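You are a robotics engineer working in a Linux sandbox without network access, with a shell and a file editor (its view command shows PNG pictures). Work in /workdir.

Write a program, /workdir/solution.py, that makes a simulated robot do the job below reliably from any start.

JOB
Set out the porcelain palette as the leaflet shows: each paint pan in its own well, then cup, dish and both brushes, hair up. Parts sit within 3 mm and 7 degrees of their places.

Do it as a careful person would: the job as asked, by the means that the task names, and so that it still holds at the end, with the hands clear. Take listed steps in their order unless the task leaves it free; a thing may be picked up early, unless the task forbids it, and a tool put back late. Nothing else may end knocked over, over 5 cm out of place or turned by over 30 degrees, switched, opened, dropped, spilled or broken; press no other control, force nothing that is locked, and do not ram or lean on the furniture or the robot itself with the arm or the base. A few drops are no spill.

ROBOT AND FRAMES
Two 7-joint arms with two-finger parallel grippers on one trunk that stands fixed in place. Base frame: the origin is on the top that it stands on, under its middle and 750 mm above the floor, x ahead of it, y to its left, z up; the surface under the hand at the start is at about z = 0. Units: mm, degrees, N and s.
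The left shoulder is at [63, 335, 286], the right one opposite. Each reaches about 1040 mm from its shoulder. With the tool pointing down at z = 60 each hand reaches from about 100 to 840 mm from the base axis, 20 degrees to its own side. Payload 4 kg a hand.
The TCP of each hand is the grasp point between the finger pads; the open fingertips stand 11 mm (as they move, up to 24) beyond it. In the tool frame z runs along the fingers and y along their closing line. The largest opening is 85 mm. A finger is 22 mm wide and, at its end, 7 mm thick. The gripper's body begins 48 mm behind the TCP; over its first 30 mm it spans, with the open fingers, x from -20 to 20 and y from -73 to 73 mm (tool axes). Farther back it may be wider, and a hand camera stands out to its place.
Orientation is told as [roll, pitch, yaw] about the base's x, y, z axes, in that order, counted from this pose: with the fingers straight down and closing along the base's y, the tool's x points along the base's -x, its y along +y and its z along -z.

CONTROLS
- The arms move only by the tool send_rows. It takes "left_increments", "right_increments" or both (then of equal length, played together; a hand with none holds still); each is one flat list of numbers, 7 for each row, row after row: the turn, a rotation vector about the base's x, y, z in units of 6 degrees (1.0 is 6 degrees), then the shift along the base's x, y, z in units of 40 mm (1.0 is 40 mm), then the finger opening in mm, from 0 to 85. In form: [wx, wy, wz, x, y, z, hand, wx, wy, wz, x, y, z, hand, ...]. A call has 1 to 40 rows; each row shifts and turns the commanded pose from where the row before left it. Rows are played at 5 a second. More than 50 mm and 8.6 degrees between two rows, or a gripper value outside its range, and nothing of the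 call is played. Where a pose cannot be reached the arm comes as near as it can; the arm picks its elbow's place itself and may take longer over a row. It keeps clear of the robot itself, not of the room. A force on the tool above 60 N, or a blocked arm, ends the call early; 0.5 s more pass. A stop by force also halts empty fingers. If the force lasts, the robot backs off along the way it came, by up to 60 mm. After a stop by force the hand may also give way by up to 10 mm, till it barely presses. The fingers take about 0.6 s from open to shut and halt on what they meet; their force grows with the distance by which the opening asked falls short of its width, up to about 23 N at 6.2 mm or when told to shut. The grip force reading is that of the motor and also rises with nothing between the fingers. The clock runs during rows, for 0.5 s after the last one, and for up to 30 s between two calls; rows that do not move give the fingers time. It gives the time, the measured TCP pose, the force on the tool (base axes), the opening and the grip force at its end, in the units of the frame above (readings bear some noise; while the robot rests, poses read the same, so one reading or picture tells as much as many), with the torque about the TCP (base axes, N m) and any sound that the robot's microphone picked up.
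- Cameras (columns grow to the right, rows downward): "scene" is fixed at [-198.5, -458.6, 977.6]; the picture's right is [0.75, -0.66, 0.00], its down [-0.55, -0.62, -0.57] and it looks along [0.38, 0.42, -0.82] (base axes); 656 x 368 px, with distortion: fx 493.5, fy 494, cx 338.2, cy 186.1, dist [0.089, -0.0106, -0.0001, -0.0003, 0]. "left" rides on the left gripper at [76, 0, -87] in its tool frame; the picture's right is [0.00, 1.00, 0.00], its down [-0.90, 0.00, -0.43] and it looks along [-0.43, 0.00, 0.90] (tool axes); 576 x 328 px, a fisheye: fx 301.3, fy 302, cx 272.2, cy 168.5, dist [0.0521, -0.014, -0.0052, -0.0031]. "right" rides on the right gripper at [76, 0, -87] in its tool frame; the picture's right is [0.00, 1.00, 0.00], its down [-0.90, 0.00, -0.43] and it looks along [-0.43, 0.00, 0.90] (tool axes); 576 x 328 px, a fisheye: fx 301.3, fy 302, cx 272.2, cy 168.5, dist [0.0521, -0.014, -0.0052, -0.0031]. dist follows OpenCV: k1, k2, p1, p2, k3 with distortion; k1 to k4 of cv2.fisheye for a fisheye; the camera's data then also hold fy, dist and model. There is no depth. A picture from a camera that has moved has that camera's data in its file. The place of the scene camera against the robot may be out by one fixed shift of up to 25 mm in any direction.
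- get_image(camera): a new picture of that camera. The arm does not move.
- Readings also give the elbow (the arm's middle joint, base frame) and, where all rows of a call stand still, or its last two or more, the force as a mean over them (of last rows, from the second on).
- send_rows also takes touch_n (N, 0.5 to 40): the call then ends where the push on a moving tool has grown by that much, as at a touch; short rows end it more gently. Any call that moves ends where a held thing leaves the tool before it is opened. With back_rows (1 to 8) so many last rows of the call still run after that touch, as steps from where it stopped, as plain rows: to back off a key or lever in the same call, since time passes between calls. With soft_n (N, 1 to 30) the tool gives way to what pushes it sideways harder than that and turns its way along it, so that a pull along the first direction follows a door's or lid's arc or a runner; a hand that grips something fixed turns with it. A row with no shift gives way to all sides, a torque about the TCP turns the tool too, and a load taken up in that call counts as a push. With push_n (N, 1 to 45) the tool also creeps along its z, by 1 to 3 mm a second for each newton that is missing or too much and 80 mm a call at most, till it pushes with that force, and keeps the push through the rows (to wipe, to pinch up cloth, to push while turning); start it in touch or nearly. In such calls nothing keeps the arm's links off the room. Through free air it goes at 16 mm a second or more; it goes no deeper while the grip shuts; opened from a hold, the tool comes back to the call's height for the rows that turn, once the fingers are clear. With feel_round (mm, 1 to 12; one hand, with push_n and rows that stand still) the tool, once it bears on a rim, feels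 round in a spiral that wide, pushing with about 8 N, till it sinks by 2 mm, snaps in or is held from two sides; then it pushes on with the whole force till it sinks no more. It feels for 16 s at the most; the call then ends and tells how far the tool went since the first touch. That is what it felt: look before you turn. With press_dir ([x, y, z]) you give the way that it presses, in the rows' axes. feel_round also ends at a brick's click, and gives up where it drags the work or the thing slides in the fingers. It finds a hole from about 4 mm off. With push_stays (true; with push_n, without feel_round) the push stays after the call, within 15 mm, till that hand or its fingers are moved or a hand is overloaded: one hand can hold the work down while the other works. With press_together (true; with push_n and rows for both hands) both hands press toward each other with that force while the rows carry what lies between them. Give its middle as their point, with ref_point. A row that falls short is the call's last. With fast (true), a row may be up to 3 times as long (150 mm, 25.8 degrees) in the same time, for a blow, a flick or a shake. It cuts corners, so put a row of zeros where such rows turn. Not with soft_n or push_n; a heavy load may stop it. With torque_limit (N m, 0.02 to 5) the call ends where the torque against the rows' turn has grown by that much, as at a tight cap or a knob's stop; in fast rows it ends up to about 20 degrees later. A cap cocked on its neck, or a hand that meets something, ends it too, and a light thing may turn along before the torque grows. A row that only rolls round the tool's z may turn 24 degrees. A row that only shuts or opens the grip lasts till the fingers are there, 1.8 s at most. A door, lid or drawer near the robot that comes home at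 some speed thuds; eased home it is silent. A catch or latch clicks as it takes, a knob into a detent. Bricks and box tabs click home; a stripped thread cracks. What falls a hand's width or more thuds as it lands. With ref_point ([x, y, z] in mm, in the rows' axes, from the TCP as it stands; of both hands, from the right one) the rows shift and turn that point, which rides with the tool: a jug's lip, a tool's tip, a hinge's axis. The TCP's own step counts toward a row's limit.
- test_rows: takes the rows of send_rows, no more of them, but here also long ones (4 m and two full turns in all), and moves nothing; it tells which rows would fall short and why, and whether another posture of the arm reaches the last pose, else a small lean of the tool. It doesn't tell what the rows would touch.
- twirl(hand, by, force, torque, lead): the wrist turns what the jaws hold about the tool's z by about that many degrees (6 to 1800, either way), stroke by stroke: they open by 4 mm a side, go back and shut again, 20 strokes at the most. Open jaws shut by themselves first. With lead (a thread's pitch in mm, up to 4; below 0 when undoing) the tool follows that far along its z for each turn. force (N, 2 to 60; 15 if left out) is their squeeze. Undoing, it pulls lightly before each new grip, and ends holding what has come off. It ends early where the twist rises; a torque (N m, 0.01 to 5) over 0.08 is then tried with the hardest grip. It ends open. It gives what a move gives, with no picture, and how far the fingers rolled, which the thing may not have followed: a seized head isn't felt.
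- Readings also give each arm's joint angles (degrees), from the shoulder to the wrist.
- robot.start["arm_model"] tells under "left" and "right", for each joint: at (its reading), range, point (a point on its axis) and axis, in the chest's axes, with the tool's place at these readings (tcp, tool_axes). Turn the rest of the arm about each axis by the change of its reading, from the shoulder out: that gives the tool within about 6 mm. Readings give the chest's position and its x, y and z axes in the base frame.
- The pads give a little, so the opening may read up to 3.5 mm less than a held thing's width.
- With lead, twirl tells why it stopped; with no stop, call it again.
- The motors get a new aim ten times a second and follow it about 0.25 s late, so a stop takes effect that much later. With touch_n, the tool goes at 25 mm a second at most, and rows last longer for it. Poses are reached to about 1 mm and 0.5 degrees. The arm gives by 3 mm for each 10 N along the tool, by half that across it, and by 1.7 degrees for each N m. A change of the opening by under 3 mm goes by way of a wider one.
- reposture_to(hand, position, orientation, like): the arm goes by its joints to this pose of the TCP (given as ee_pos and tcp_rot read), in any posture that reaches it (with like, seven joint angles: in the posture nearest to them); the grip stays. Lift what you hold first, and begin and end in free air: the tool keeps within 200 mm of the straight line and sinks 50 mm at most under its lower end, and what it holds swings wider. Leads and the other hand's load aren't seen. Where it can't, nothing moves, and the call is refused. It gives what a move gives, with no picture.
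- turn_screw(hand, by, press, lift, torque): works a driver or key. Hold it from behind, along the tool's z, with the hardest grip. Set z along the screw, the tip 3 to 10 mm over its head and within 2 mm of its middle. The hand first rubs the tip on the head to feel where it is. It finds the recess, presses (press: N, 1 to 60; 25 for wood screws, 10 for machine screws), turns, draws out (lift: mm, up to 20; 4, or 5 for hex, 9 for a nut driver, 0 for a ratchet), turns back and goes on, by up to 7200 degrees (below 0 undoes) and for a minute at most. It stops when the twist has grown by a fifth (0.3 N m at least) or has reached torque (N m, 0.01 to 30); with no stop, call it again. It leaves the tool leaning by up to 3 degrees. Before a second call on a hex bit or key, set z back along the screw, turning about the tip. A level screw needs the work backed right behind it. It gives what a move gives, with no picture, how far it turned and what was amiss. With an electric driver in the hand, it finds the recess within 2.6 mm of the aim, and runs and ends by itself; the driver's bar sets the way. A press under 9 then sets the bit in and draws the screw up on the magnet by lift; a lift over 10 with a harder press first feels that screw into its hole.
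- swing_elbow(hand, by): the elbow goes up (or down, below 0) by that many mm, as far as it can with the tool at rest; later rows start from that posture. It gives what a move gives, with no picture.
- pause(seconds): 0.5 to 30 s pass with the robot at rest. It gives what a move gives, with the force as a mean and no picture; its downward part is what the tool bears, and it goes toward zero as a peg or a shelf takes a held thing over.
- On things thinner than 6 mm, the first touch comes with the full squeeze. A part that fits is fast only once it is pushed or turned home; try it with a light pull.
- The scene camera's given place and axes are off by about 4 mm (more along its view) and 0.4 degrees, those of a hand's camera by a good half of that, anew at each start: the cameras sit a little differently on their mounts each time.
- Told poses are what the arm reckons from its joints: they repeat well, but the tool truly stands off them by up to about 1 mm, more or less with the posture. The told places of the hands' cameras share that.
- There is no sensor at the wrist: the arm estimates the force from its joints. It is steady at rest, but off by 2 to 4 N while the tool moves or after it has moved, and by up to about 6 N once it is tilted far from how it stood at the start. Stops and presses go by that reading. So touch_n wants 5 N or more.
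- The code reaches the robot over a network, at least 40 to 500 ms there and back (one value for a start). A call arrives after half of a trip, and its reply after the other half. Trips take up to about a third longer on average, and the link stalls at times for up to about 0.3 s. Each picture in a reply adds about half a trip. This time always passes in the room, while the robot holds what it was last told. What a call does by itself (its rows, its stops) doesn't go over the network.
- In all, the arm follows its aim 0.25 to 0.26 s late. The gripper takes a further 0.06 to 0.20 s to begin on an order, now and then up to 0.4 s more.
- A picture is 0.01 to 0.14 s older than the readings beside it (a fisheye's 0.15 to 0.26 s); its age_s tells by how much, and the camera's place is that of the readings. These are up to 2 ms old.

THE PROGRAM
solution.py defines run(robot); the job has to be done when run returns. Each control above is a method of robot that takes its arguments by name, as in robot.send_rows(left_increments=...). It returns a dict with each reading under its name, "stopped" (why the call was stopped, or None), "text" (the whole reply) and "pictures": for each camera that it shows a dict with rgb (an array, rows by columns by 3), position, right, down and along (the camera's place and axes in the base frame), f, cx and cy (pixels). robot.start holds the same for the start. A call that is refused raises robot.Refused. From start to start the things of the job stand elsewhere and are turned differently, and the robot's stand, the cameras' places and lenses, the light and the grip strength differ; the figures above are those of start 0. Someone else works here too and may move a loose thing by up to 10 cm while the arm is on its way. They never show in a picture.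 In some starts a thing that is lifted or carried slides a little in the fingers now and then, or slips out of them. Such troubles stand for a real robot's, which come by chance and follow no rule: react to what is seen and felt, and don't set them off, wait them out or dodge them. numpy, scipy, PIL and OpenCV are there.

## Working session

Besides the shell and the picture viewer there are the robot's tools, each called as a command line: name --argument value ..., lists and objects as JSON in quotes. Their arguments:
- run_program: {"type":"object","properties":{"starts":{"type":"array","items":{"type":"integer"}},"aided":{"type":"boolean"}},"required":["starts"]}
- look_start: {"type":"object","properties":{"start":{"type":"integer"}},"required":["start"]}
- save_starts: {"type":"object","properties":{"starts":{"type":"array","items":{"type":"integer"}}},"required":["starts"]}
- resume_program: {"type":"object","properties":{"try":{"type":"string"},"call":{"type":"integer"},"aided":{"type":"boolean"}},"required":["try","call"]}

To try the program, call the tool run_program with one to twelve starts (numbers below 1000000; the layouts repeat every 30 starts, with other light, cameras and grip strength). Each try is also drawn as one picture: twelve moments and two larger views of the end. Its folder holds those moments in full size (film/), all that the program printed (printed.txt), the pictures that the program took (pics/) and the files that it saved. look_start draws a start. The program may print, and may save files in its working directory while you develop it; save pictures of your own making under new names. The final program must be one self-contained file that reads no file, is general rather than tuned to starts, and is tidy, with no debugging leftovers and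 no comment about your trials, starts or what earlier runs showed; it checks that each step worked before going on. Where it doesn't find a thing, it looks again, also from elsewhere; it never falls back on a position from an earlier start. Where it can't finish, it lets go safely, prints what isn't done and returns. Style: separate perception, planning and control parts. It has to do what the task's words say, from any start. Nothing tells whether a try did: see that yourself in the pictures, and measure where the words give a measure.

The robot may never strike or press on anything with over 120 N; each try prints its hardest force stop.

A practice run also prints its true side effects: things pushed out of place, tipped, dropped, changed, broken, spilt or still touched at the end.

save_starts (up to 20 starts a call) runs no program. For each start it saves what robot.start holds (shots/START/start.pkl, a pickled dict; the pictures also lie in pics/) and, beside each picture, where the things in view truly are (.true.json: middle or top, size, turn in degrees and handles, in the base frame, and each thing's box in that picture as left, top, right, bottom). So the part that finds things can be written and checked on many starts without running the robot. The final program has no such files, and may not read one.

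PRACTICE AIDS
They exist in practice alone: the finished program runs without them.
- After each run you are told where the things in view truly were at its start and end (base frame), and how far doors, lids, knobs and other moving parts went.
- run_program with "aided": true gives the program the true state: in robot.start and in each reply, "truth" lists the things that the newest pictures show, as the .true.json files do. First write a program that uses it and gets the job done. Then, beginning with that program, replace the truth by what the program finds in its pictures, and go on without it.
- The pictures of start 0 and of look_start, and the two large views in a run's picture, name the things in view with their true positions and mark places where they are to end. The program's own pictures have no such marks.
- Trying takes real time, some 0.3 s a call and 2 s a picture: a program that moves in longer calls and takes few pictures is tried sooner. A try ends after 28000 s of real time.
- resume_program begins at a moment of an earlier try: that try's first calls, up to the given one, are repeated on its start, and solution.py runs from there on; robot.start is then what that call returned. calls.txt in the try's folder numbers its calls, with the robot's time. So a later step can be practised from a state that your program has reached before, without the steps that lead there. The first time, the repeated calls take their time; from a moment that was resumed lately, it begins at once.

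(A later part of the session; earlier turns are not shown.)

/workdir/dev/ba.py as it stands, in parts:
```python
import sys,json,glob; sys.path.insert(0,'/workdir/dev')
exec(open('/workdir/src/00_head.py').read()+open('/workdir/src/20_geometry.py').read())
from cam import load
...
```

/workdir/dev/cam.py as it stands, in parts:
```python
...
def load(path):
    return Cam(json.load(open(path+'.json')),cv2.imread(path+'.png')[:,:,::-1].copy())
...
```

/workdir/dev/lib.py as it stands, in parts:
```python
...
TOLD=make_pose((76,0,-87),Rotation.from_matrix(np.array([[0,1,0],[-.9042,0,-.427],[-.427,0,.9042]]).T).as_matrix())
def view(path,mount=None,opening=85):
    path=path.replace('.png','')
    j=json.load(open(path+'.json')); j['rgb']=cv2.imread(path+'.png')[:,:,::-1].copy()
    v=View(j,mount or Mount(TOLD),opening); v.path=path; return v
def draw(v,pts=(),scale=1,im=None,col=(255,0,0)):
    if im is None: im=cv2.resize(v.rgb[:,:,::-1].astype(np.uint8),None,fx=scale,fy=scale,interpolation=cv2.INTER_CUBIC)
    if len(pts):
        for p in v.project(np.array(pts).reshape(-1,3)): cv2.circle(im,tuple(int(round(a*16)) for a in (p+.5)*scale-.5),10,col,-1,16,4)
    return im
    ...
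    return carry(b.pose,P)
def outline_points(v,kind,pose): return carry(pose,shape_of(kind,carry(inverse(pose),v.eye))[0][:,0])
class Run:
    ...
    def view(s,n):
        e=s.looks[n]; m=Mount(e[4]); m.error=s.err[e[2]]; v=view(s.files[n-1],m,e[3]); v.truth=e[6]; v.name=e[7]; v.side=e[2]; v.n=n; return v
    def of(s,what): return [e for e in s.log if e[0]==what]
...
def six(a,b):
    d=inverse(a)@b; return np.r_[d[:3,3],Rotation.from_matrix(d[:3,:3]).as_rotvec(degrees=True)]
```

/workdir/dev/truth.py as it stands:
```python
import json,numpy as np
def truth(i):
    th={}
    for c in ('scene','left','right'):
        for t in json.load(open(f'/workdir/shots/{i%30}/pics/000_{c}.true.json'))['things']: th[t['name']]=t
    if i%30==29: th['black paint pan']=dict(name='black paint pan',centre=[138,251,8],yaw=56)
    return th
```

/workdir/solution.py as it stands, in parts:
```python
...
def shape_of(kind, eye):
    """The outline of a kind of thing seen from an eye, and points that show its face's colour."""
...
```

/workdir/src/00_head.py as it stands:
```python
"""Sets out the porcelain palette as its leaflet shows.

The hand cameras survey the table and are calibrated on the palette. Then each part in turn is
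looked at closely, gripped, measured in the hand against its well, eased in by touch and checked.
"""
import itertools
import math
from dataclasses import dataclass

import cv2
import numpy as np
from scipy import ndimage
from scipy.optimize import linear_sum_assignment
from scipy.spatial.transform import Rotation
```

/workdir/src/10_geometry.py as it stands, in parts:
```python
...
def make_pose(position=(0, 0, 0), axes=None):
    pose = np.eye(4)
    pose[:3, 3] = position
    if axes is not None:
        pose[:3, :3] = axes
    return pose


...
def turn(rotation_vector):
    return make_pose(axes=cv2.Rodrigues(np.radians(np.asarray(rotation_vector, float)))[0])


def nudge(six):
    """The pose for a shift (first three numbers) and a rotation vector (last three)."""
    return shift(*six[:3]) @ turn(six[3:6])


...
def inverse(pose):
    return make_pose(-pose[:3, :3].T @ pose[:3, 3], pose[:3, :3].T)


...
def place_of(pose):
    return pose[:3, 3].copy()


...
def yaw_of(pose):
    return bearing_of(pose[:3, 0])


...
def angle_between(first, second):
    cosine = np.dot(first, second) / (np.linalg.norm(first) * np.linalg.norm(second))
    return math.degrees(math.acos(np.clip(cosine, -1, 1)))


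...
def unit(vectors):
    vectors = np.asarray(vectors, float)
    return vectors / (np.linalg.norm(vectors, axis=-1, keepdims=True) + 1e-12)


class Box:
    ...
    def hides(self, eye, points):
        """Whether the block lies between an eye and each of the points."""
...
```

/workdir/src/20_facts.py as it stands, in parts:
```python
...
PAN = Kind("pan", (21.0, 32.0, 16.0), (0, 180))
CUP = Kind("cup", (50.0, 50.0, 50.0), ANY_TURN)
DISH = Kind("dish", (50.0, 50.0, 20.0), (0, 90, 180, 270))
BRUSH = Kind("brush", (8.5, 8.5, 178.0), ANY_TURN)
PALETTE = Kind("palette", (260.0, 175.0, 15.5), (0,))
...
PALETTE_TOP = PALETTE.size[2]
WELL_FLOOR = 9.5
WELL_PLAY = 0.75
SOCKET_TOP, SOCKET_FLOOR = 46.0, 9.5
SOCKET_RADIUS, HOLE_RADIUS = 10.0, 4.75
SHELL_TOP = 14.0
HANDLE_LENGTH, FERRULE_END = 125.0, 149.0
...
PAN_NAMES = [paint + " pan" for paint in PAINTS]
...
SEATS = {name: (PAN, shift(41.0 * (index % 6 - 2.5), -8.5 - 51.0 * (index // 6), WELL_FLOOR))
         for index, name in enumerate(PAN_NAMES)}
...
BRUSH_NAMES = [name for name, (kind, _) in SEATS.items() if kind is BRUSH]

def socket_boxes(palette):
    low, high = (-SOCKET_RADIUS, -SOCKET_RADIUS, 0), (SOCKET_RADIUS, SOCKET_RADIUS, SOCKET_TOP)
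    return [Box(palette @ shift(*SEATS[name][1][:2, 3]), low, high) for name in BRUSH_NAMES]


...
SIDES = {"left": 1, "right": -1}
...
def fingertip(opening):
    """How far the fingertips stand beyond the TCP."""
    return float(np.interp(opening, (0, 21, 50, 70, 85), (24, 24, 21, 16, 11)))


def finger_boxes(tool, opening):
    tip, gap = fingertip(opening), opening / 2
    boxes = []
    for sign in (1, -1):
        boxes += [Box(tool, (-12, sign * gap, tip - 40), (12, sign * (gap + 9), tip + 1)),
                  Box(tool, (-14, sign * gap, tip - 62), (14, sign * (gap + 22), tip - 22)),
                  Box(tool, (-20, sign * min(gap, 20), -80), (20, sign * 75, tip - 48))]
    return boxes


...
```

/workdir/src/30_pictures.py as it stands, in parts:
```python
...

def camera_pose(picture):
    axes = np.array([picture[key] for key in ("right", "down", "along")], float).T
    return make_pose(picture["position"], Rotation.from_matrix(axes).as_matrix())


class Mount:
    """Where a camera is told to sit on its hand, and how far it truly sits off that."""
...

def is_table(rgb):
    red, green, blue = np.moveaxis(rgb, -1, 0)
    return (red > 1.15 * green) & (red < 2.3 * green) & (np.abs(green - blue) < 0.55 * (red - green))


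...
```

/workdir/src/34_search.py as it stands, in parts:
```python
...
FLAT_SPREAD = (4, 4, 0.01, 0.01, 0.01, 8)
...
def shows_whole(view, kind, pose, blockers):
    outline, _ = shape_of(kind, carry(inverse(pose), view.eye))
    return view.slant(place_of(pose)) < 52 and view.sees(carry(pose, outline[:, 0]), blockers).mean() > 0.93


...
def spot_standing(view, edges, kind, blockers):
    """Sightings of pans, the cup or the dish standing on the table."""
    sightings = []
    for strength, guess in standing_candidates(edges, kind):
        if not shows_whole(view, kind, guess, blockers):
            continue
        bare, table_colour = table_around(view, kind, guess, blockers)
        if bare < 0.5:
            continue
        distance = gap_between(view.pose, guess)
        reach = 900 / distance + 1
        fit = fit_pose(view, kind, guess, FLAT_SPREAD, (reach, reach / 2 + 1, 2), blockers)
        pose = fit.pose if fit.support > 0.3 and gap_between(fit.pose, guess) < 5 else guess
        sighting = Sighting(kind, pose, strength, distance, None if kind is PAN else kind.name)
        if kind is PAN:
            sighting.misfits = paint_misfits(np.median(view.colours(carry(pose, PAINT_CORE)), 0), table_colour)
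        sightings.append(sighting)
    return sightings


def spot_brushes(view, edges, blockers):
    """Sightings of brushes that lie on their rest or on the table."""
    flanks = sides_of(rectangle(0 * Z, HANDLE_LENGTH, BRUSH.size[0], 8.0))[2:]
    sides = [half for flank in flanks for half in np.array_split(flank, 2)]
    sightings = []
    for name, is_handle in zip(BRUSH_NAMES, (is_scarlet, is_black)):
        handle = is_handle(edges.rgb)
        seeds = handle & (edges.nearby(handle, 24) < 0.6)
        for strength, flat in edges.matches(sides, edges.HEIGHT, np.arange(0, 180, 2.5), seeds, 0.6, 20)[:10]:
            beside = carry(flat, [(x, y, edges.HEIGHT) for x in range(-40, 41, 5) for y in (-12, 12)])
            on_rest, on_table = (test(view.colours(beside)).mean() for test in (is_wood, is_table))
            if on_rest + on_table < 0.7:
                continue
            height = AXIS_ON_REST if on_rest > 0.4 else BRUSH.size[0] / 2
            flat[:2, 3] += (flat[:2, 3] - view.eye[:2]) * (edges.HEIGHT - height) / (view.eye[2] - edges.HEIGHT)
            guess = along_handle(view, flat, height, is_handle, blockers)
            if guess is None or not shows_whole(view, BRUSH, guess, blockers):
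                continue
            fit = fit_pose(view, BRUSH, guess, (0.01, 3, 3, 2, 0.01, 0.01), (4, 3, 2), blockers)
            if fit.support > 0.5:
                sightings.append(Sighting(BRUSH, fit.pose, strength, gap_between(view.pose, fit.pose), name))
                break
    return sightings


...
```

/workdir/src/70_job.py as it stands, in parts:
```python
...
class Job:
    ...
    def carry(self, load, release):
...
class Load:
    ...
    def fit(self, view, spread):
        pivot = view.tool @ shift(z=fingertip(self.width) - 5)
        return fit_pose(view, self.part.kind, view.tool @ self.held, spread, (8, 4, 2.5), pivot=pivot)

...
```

```bash
cd /workdir
python3 - <<'E'
import re
s=open('src/30_pictures.py').read()
a=s.index('def camera_pose'); b=s.index('def is_table')
s=s[:a]+'''class Camera:
    """A hand's fisheye camera: its lens, and its mount as a pose in the tool's frame."""

    def __init__(self, picture, tool):
        self.size = np.array(picture["rgb"].shape[1::-1])
        self.focal = np.array([picture["f"], picture["fy"]], float)
        self.middle = np.array([picture["cx"], picture["cy"]], float)
        self.bend = np.r_[np.asarray(picture["dist"], float)[::-1], 1.0]
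        axes = np.array([picture[key] for key in ("right", "down", "along")], float).T
        self.mount = inverse(tool) @ make_pose(picture["position"], Rotation.from_matrix(axes).as_matrix())

    def pixels(self, points):
        """The pixels of points given in the camera's frame."""
        radius = np.hypot(points[..., 0], points[..., 1]) + 1e-9
        angle = np.arctan2(radius, points[..., 2])
        capped = np.minimum(angle, 1.2)
        scale = angle * np.polyval(self.bend, capped * capped) / radius
        return self.middle + self.focal * points[..., :2] * scale[..., None]


class View:
    """What a camera has before it with the tool at a pose; without a picture, a view in prospect."""

    def __init__(self, camera, tool, opening, rgb=None):
        self.camera, self.tool = camera, tool
        self.fingers = finger_boxes(tool, opening)
        self.rgb = None if rgb is None else np.asarray(rgb, np.float32)

    @property
    def pose(self):
        return self.tool @ self.camera.mount

    @property
    def eye(self):
        return place_of(self.pose)

    def project(self, points):
        return self.camera.pixels(carry(inverse(self.pose), points))

    def sample(self, pixels):
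        grid = np.asarray(pixels, np.float32).reshape(-1, pixels.shape[-2], 2)
        colours = cv2.remap(self.rgb, grid, None, cv2.INTER_LINEAR, borderMode=cv2.BORDER_REPLICATE)
        return colours.reshape(pixels.shape[:-1] + (3,))

    def colours(self, points):
        return self.sample(self.project(points))

    def frames(self, points):
        pixels = self.project(points)
        return ((pixels > 4) & (pixels < self.camera.size - 5)).all(-1)

    def sees(self, points, blockers=()):
        seen, eye = self.frames(points), self.eye
        for box in [*self.fingers, *blockers]:
            seen[seen] = ~box.hides(eye, points[seen])
        return seen

    def slant(self, point):
        """The angle between the vertical and the line of sight to a point."""
        return angle_between(self.eye - point, Z)


'''+s[b:]
open('src/30_pictures.py','w').write(s)

s=open('src/20_facts.py').read()
s=s.replace('''def finger_boxes(tool, opening):
    tip, gap = fingertip(opening), opening / 2
''','''def finger_boxes(tool, opening):
    """The fingers as a camera sees them, with the shade that lies right beside the pads."""
    tip, gap = fingertip(opening), opening / 2 - 2.0
''').replace("(12, sign * (gap + 9), tip + 1)","(12, sign * (gap + 11), tip + 1)").replace("(14, sign * (gap + 22), tip - 22)","(14, sign * (gap + 24), tip - 22)")
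s=s.replace('''def socket_boxes(palette):
    low, high = (-SOCKET_RADIUS, -SOCKET_RADIUS, 0), (SOCKET_RADIUS, SOCKET_RADIUS, SOCKET_TOP)''','''def socket_boxes(palette):
    low, high = (-SOCKET_RADIUS, -SOCKET_RADIUS, 0), (SOCKET_RADIUS, SOCKET_RADIUS, SOCKET_TOP - 0.1)''')
s=s.replace("SOCKET_RADIUS, HOLE_RADIUS = 10.0, 4.75","SOCKET_RADIUS, HOLE_RADIUS = 9.6, 4.4").replace("WELL_PLAY = 0.75","WELL_PLAY = {PAN: 0.55, CUP: 0.8, DISH: 0.8}")
s=s.replace("SHELL_TOP = 14.0","SHELL_TOP, PAINT_TOP = 14.0, 15.2")
open('src/20_facts.py','w').write(s)
E
cat > src/32_outlines.py <<'E'
# ----------------------------------------------------------------------------
# Perception: fitting the edges of known shapes to a picture
# ----------------------------------------------------------------------------
# An outline is an array of edge points in a thing's frame. Each has three rows: its place, the
# direction of the edge, and the direction that leads off the face which the edge bounds.
# A face is an outline and points that show the face's colour, or None if it is white.
# A shape is a function that gives a thing's faces as an eye in the thing's frame sees them.


def rectangle(middle, width, depth, spacing=4.0):
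    edges = []
    for out, across, length in ((X, width, depth), (-X, width, depth), (Y, depth, width), (-Y, depth, width)):
        along = np.cross(Z, out)
        for step in np.linspace(2.5 - length / 2, length / 2 - 2.5, max(2, round(length / spacing))):
            edges.append((middle + out * across / 2 + along * step, along, out))
    return np.array(edges)


def circle(middle, radius, count):
    angles = np.arange(count) * 2 * np.pi / count
    out = np.c_[np.cos(angles), np.sin(angles), 0 * angles]
    return np.stack([middle + out * radius, np.cross(Z, out), out], 1)


def hollow(outline):
    return outline * np.array([1, 1, -1])[:, None]


def near_side(outline, eye, least=0.0):
    """The edges whose sides face an eye, at more than a least sine."""
    return outline[(unit(eye - outline[:, 0]) * outline[:, 2]).sum(1) > least]


def far_side(outline, eye):
    return near_side(hollow(outline), eye) * np.array([1, 1, -1])[:, None]


def shifted(outline, offset):
    return outline + np.outer((1, 0, 0), offset)


def foot_face(outline, eye):
    """The lower edge of the walls that an eye sees."""
    foot = near_side(outline, eye, 0.25)
    return foot, foot[:, 0] + 6 * Z


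def rim_of(name):
    """The edge of a part's well or hole, in the palette's frame."""
    kind, seat = SEATS[name]
    if kind is BRUSH:
        return circle(np.r_[seat[:2, 3], SOCKET_TOP], HOLE_RADIUS, 16)
    middle, (width, depth) = np.r_[seat[:2, 3], PALETTE_TOP], np.array(kind.size[:2]) + 2 * WELL_PLAY[kind]
    return circle(middle, width / 2, 28) if kind is CUP else rectangle(middle, width, depth, 6.0)


RIMS = {name: rim_of(name) for name in SEATS}
SOCKET_EDGES = np.concatenate([circle(np.r_[SEATS[name][1][:2, 3], SOCKET_TOP], SOCKET_RADIUS, 16)
                               for name in BRUSH_NAMES])
PALETTE_FOOT = rectangle(0 * Z, *PALETTE.size[:2], 6.0)
PAINT_EDGES = rectangle(0 * Z, 19.0, 30.0, 2.5)
PAINT_CORE = rectangle(Z * PAINT_TOP, 8.0, 16.0, 2.0)[:, 0]
PAN_FOOT = rectangle(Z * 1.0, 21.0, 32.0, 2.5)
DISH_TOP = np.concatenate([rectangle(Z * 20.0, 50.0, 50.0), hollow(rectangle(Z * 20.0, 42.2, 42.2))])
DISH_CORE = rectangle(Z * 20.0, 46.0, 46.0)[:, 0]
DISH_FOOT = rectangle(0 * Z, 49.6, 49.6)
CUP_TOP = np.concatenate([circle(Z * 49.0, 24.9, 48), hollow(circle(Z * 49.8, 22.3, 36))])
CUP_CORE = circle(Z * 50.0, 23.5, 36)[:, 0]
CUP_FOOT = circle(0 * Z, 24.6, 48)
HANDLE_CORE = np.arange(10.0, HANDLE_LENGTH - 4, 4.0)[:, None] * Z


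def pan_shape(eye):
    return [(shifted(far_side(PAINT_EDGES, eye), Z * PAINT_TOP), PAINT_CORE),
            (shifted(hollow(near_side(PAINT_EDGES, eye)), Z * SHELL_TOP), None), foot_face(PAN_FOOT, eye)]


def cup_shape(eye):
    return [(CUP_TOP, CUP_CORE), foot_face(CUP_FOOT, eye)]


def dish_shape(eye):
    return [(DISH_TOP, DISH_CORE), foot_face(DISH_FOOT, eye)]


def brush_shape(eye):
    aside = unit(np.cross(Z, eye))
    toward, radius = np.cross(aside, Z), BRUSH.size[0] / 2
    edges = [(point + sign * radius * aside, Z, sign * aside) for point in HANDLE_CORE for sign in (1, -1)]
    for step in np.linspace(-1.5, 1.5, 4):
        edges.append((Z * HANDLE_LENGTH + radius * toward + step * aside, aside, Z))
        edges.append((np.sign(eye[2]) * 2.0 * toward + step * aside, aside, -Z))
    return [(np.array(edges), HANDLE_CORE)]


def palette_shape(filled, eye):
    """The palette with the parts of those names in their seats."""
    edges = [near_side(PALETTE_FOOT, eye), shifted(far_side(PALETTE_FOOT, eye), Z * PALETTE_TOP), SOCKET_EDGES]
    edges += [hollow(near_side(rim, eye) if name in filled else rim) for name, rim in RIMS.items()]
    faces = [(np.concatenate(edges), None)]
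    for seat in (place_of(SEATS[name][1]) for name in filled if name in PAN_NAMES):
        faces += [(shifted(outline[::3], seat), core if core is None else core + seat)
                  for outline, core in pan_shape(eye - seat)[:2]]
    return faces


SHAPES = {PAN: pan_shape, CUP: cup_shape, DISH: dish_shape, BRUSH: brush_shape}


def visible_edges(view, shape, pose, blockers):
    """The edges of a thing that a view shows, and for each the colour of its face."""
    faces = shape(carry(inverse(pose), view.eye))
    outline = np.concatenate([edges for edges, _ in faces])
    seen, colours = view.sees(carry(pose, outline[:, 0]), blockers), []
    for edges, core in faces:
        colour = np.full(3, 255.0)
        if core is not None and len(edges):
            core = carry(pose, core)
            core = core[view.sees(core)]
            colour = np.median(view.colours(core), 0) if len(core) else colour * np.nan
        colours += [colour] * len(edges)
    colours = np.array(colours)
    seen &= ~np.isnan(colours[:, 0])
    return outline[seen], colours[seen]


class EdgeMarks:
    """Where a picture shows the edges of a thing that is expected at a pose in the camera's frame."""

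    def __init__(self, view, shape, pose, reach, blockers):
        self.view = view
        outline, colours = visible_edges(view, shape, view.pose @ pose, blockers)
        points, along, out = outline.transpose(1, 0, 2)
        self.in_view = len(points)
        self.points, self.found, self.normal = points, np.zeros((0, 2)), np.zeros((0, 2))
        if not self.in_view:
            return
        pixels, ahead, beyond = (view.camera.pixels(carry(pose, points + step / 2)) for step in (0, along, out))
        tangent = unit(ahead - pixels)
        normal = tangent[:, ::-1] * (1, -1)
        normal *= np.sign(((beyond - pixels) * normal).sum(1))[:, None]
        offset, clear = self.steepest_departure(pixels, tangent, normal, colours, reach)
        self.points, self.normal = points[clear], normal[clear]
        self.found = (pixels + normal * offset[:, None])[clear]

    def steepest_departure(self, pixels, tangent, normal, colours, reach):
        """Across each edge, where the colour leaves the face's colour most sharply."""
        steps = np.arange(-reach - 1, reach + 1.01, 0.25)
        across = pixels[:, None] + steps[:, None] * normal[:, None]
        profile = sum(self.view.sample(across + side * tangent[:, None]) for side in (-1, 0, 1)) / 3
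        departure = np.linalg.norm(profile - colours[:, None], axis=2)
        rise = 4 * ndimage.gaussian_filter1d(departure, 2, axis=1, order=1)
        best = np.argmax((rise / (1 + (steps / reach) ** 2))[:, 4:-4], 1) + 4
        before, peak, after = (rise[np.arange(len(best)), best + step] for step in (-1, 0, 1))
        fine = np.clip(0.5 * (before - after) / np.minimum(before - 2 * peak + after, -1e-6), -2, 2)
        return steps[best] + 0.25 * fine, (peak > 8) & (np.abs(fine) < 2)

    def misses(self, pose):
        """How many pixels each edge would lie off its mark with the thing at this pose."""
        return ((self.view.camera.pixels(carry(pose, self.points)) - self.found) * self.normal).sum(1)


def fit_edges(views, shape, layout, spread, reaches, blockers=()):
    """Finds the numbers for which layout(numbers), the thing's pose in each camera, fits best.

    Each number is expected within its spread of zero. Also gives how many edge points agree, and
    how many are in view.
    """
    spread = np.asarray(spread, float)
    scaled = np.zeros(len(spread))

    def misses(values):
        return np.concatenate([mark.misses(pose) for mark, pose in zip(marks, layout(values * spread))])

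    for reach in reaches:
        marks = [EdgeMarks(view, shape, pose, reach, blockers)
                 for view, pose in zip(views, layout(scaled * spread))]
        miss = misses(scaled)
        slopes = np.stack([(misses(scaled + 0.01 * step) - miss) / 0.01 for step in np.eye(len(spread))], 1)
        for tolerance in np.array([0.7, 0.5, 0.35, 0.25, 0.25]) * reach:
            weighted = slopes.T / (1 + (miss / tolerance) ** 2) ** 2 / max(0.6, reach / 4) ** 2
            step = np.linalg.solve(weighted @ slopes + np.eye(len(spread)), weighted @ miss + scaled)
            scaled, miss = scaled - step, miss - slopes @ step
    return scaled * spread, int((np.abs(miss) < 1).sum()), sum(mark.in_view for mark in marks)


@dataclass
class Fit:
    pose: np.ndarray
    agreeing: int
    in_view: int

    @property
    def support(self):
        return self.agreeing / max(self.in_view, 1)


def fit_pose(view, shape, guess, spread, reaches, blockers=(), pivot=None):
    """Refines a thing's pose in one view; spread bounds its shifts and turns in the pivot's frame."""
    pivot = guess if pivot is None else pivot
    camera, from_pivot = inverse(view.pose), inverse(pivot) @ guess
    numbers, agreeing, in_view = fit_edges(
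        [view], shape, lambda six: [camera @ pivot @ nudge(six) @ from_pivot], spread, reaches, blockers)
    return Fit(pivot @ nudge(numbers) @ from_pivot, agreeing, in_view)


def calibrate(views, palette, blockers):
    """Fits the palette's pose and one camera's mount to views taken at several wrist turns."""
    def layout(numbers):
        placed = palette @ nudge(numbers[:6])
        return [inverse(view.pose @ nudge(numbers[6:12]) @ nudge(numbers[12 + 6 * index:])) @ placed
                for index, view in enumerate(views)]

    spread = [10, 10, 0.2, 0.02, 0.02, 3] + [4, 4, 4, 0.3, 0.3, 0.3] + [0.3, 0.3, 0.3, 0.05, 0.05, 0.05] * len(views)
    numbers, agreeing, in_view = fit_edges(
        views, partial(palette_shape, ()), layout, spread, (14, 10, 7, 5, 3, 2), blockers)
    return Fit(palette @ nudge(numbers[:6]), agreeing, in_view), views[0].camera.mount @ nudge(numbers[6:12])


E
python3 - <<'E'
s=open('/workdir/src/00_head.py').read()
s=s.replace("from dataclasses import dataclass\n","from dataclasses import dataclass\nfrom functools import partial\n"); open('/workdir/src/00_head.py','w').write(s)
s=open('/workdir/src/34_search.py').read()
s=s.replace('''    outline, _ = shape_of(kind, carry(inverse(pose), view.eye))
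    return view.slant''','''    outline = np.concatenate([edges for edges, _ in SHAPES[kind](carry(inverse(pose), view.eye))])
    return view.slant''')
s=s.replace("fit_pose(view, kind, guess, FLAT_SPREAD","fit_pose(view, SHAPES[kind], guess, FLAT_SPREAD").replace("fit_pose(view, BRUSH, guess","fit_pose(view, brush_shape, guess")
open('/workdir/src/34_search.py','w').write(s)
s=open('/workdir/dev/lib.py').read()
a=s.index('def view('); b=s.index('def draw')
s=s[:a]+'''def pic(path):
    path=path.replace('.png',''); j=json.load(open(path+'.json')); j['rgb']=cv2.imread(path+'.png')[:,:,::-1].copy(); return j
def view(path,mount=None,opening=85,tool=None,camera=None):
    j=pic(path); told=Camera(j,np.eye(4)).mount
    if tool is None: tool=told@inverse(TOLD)
    if camera is None:
        camera=Camera(j,tool)
        if mount is not None: camera.mount=mount
    v=View(camera,tool,opening,j['rgb']); v.path=path; return v
'''+s[b:]
s=s.replace("def outline_points(v,kind,pose): return carry(pose,shape_of(kind,carry(inverse(pose),v.eye))[0][:,0])","""def outline_points(v,kind,pose,filled=()):
    sh=partial(palette_shape,filled) if kind is PALETTE else SHAPES[kind]
    return carry(pose,visible_edges(v,sh,pose,())[0][:,0])""")
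s=s.replace("e=s.looks[n]; m=Mount(e[4]); m.error=s.err[e[2]]; v=view(s.files[n-1],m,e[3]);","e=s.looks[n]; v=view(s.files[n-1],s.err[e[2]].copy(),e[3],e[4]);")
open('/workdir/dev/lib.py','w').write(s)
E
cat > dev/t_cal.py <<'E'
from lib import *
for r in ('009_start0','009_start3'):
    L,pal,err=pickle.load(open(f'runs/{r}/log.pkl','rb'))
    files=[f for f in sorted(glob.glob(f'runs/{r}/pics/*.png'),key=lambda f:int(f.split('/')[-1].split('_')[0])) if '/000_' not in f and 'scene' not in f]
    for side in SIDES:
        V=[view(f,e[4].copy(),85,e[1]) for f,e in zip(files,L) if e[0]==side]
        m0=V[0].camera.mount; bl=socket_boxes(pal)
        t=time.time(); fit,ref=calibrate(V[5:],pal,bl); print(r,side,'all',fit.agreeing,fit.in_view,fit.pose[:3,3],round(yaw_of(fit.pose),2),six(m0,ref),ref[:3,3],round(time.time()-t,2))
        grip=carry(inverse(ref),Z*31)
        for idx in ((5,6,7),(5,7,10),(5,7,8,9),(5,6,7,8,9),(5,7,10,11)):
            for d in ((0,0,0,0,0,0),(4,-3,0,0,0,2)):
                t=time.time(); fit,m=calibrate([V[i] for i in idx],pal@nudge(d),bl); print('   ',idx,fit.agreeing,fit.in_view,six(ref,m),'at grip',carry(m,grip)-Z*31,round(time.time()-t,2))
        print('   flipped',calibrate(V[5:8],pal@turn(Z*180),bl)[0].support)
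E
python3 dev/t_cal.py
```

```text
009_start0 left all 3946 4505 [373.44 -24.61   0.  ] 75.49 [-0.47  0.66  0.31  0.12 -0.23  0.41] [ 75.77  -0.14 -86.54] 1.5
    (5, 6, 7) 1237 1358 [-0.97  0.25 -0.07  0.03  0.26 -0.4 ] at grip [-0.12 -0.23 -0.13] 0.21
    (5, 6, 7) 1237 1358 [-1.    0.25 -0.07  0.03  0.26 -0.42] at grip [-0.12 -0.23 -0.13] 0.23
    (5, 7, 10) 1219 1320 [-0.78  0.18 -0.05  0.    0.22 -0.34] at grip [-0.13 -0.15 -0.12] 0.22
    (5, 7, 10) 1219 1320 [-0.81  0.18 -0.05  0.    0.23 -0.36] at grip [-0.13 -0.15 -0.12] 0.2
    (5, 7, 8, 9) 1500 1616 [-0.6  -0.06 -0.1  -0.02  0.17 -0.31] at grip [ 0.06 -0.1  -0.09] 0.27
    (5, 7, 8, 9) 1499 1616 [-0.62 -0.06 -0.1  -0.02  0.17 -0.32] at grip [ 0.06 -0.1  -0.09] 0.28
    (5, 6, 7, 8, 9) 1918 2098 [-0.59 -0.   -0.08 -0.    0.16 -0.32] at grip [ 0.04 -0.09 -0.08] 0.45
    (5, 6, 7, 8, 9) 1918 2098 [-0.61 -0.   -0.08 -0.    0.17 -0.33] at grip [ 0.04 -0.09 -0.07] 0.41
    (5, 7, 10, 11) 1601 1823 [-0.77  0.17  0.    0.02  0.22 -0.34] at grip [-0.11 -0.14 -0.05] 0.33
    (5, 7, 10, 11) 1602 1823 [-0.8   0.17  0.    0.02  0.23 -0.36] at grip [-0.11 -0.14 -0.05] 0.31
   flipped 0.36515151515151517
009_start0 right all 3259 4175 [373.21 -24.52  -0.01] 75.55 [ 0.62 -1.49 -6.25  0.17  0.17  0.12] [ 78.34   0.36 -91.2 ] 1.19
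    (5, 6, 7) 930 1265 [ 0.18  1.03  0.19  0.22 -0.05 -0.08] at grip [-0.54  0.08  0.02] 0.23
    (5, 6, 7) 930 1265 [ 0.15  1.02  0.18  0.22 -0.04 -0.1 ] at grip [-0.54  0.08  0.02] 0.21
    (5, 7, 10) 936 1235 [-0.12  0.78  0.23  0.19  0.   -0.06] at grip [-0.41 -0.09  0.13] 0.21
    (5, 7, 10) 936 1235 [-0.15  0.78  0.23  0.19  0.01 -0.08] at grip [-0.4  -0.09  0.13] 0.21
    (5, 7, 8, 9) 1314 1601 [ 0.31  0.06  0.08  0.04 -0.09 -0.11] at grip [-0.01  0.12  0.09] 0.29
    (5, 7, 8, 9) 1313 1601 [ 0.29  0.06  0.08  0.04 -0.08 -0.13] at grip [-0.01  0.12  0.09] 0.29
    (5, 6, 7, 8, 9) 1609 2007 [ 0.18  0.14  0.09  0.05 -0.04 -0.11] at grip [-0.05  0.1   0.1 ] 0.39
    (5, 6, 7, 8, 9) 1610 2007 [ 0.16  0.14  0.09  0.05 -0.04 -0.13] at grip [-0.05  0.1   0.1 ] 0.43
    (5, 7, 10, 11) 1338 1693 [-0.27  0.62  0.25  0.13  0.04 -0.07] at grip [-0.4  -0.14  0.13] 0.32
    (5, 7, 10, 11) 1338 1693 [-0.3   0.62  0.25  0.13  0.05 -0.09] at grip [-0.39 -0.14  0.13] 0.29
   flipped 0.3403298350824588
009_start3 left all 4111 4685 [387.27  61.86   0.  ] -91.35 [-0.34  2.42  1.58 -0.   -0.06  0.01] [ 73.74  -0.64 -86.42] 1.4
    (5, 6, 7) 1283 1387 [-0.04  0.18 -0.03  0.03  0.01 -0.03] at grip [-0.09  0.01 -0.07] 0.24
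    (5, 6, 7) 1283 1387 [-0.07  0.18 -0.03  0.03  0.02 -0.05] at grip [-0.09  0.   -0.07] 0.25
    (5, 7, 10) 1237 1340 [-0.05  0.19  0.    0.02  0.02 -0.05] at grip [-0.13  0.02 -0.06] 0.25
    (5, 7, 10) 1237 1340 [-0.07  0.19  0.    0.02  0.03 -0.06] at grip [-0.13  0.02 -0.06] 0.23
    (5, 7, 8, 9) 1568 1652 [-0.11 -0.08 -0.11 -0.02  0.03 -0.07] at grip [ 0.09 -0.01 -0.08] 0.32
    (5, 7, 8, 9) 1568 1652 [-0.13 -0.08 -0.11 -0.02  0.04 -0.09] at grip [ 0.09 -0.01 -0.08] 0.35
    (5, 6, 7, 8, 9) 1997 2132 [-0.1  -0.04 -0.08 -0.    0.02 -0.06] at grip [ 0.07 -0.03 -0.06] 0.46
    (5, 6, 7, 8, 9) 1997 2132 [-0.13 -0.04 -0.08 -0.    0.03 -0.08] at grip [ 0.07 -0.03 -0.06] 0.49
    (5, 7, 10, 11) 1650 1842 [-0.1   0.15  0.08  0.01  0.03 -0.04] at grip [-0.14 -0.    0.02] 0.4
    (5, 7, 10, 11) 1650 1842 [-0.12  0.14  0.08  0.01  0.04 -0.06] at grip [-0.14 -0.01  0.02] 0.39
   flipped 0.35920177383592017
009_start3 right all 3675 4225 [387.08  61.73  -0.01] -91.35 [ 0.2   5.1  -3.93  0.02  0.21 -0.04] [ 73.83   1.34 -90.78] 1.34
    (5, 6, 7) 1052 1279 [ 0.33  0.64  0.09  0.13 -0.09  0.1 ] at grip [-0.34  0.09 -0.03] 0.22
    (5, 6, 7) 1052 1279 [ 0.3   0.64  0.09  0.13 -0.08  0.08] at grip [-0.34  0.08 -0.03] 0.37
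    (5, 7, 10) 1020 1242 [ 0.3   0.2   0.21  0.05 -0.09  0.09] at grip [-0.16  0.06  0.17] 0.31
    (5, 7, 10) 1020 1242 [ 0.27  0.2   0.21  0.05 -0.08  0.07] at grip [-0.17  0.06  0.17] 0.23
    (5, 7, 8, 9) 1272 1523 [ 0.17 -0.06  0.13  0.01 -0.06  0.07] at grip [ 0.02 -0.01  0.16] 0.31
    (5, 7, 8, 9) 1271 1523 [ 0.15 -0.05  0.13  0.01 -0.06  0.06] at grip [ 0.02 -0.01  0.16] 0.3
    (5, 6, 7, 8, 9) 1665 1949 [ 0.12  0.02  0.06  0.02 -0.04  0.07] at grip [-0.    0.01  0.07] 0.46
    (5, 6, 7, 8, 9) 1665 1949 [ 0.1   0.02  0.06  0.02 -0.03  0.05] at grip [-0.    0.01  0.07] 0.43
    (5, 7, 10, 11) 1402 1695 [ 0.14  0.2   0.17  0.05 -0.03  0.05] at grip [-0.16  0.06  0.13] 0.37
    (5, 7, 10, 11) 1402 1695 [ 0.12  0.2   0.17  0.05 -0.02  0.04] at grip [-0.16  0.05  0.13] 0.3
   flipped 0.35233918128654973
```

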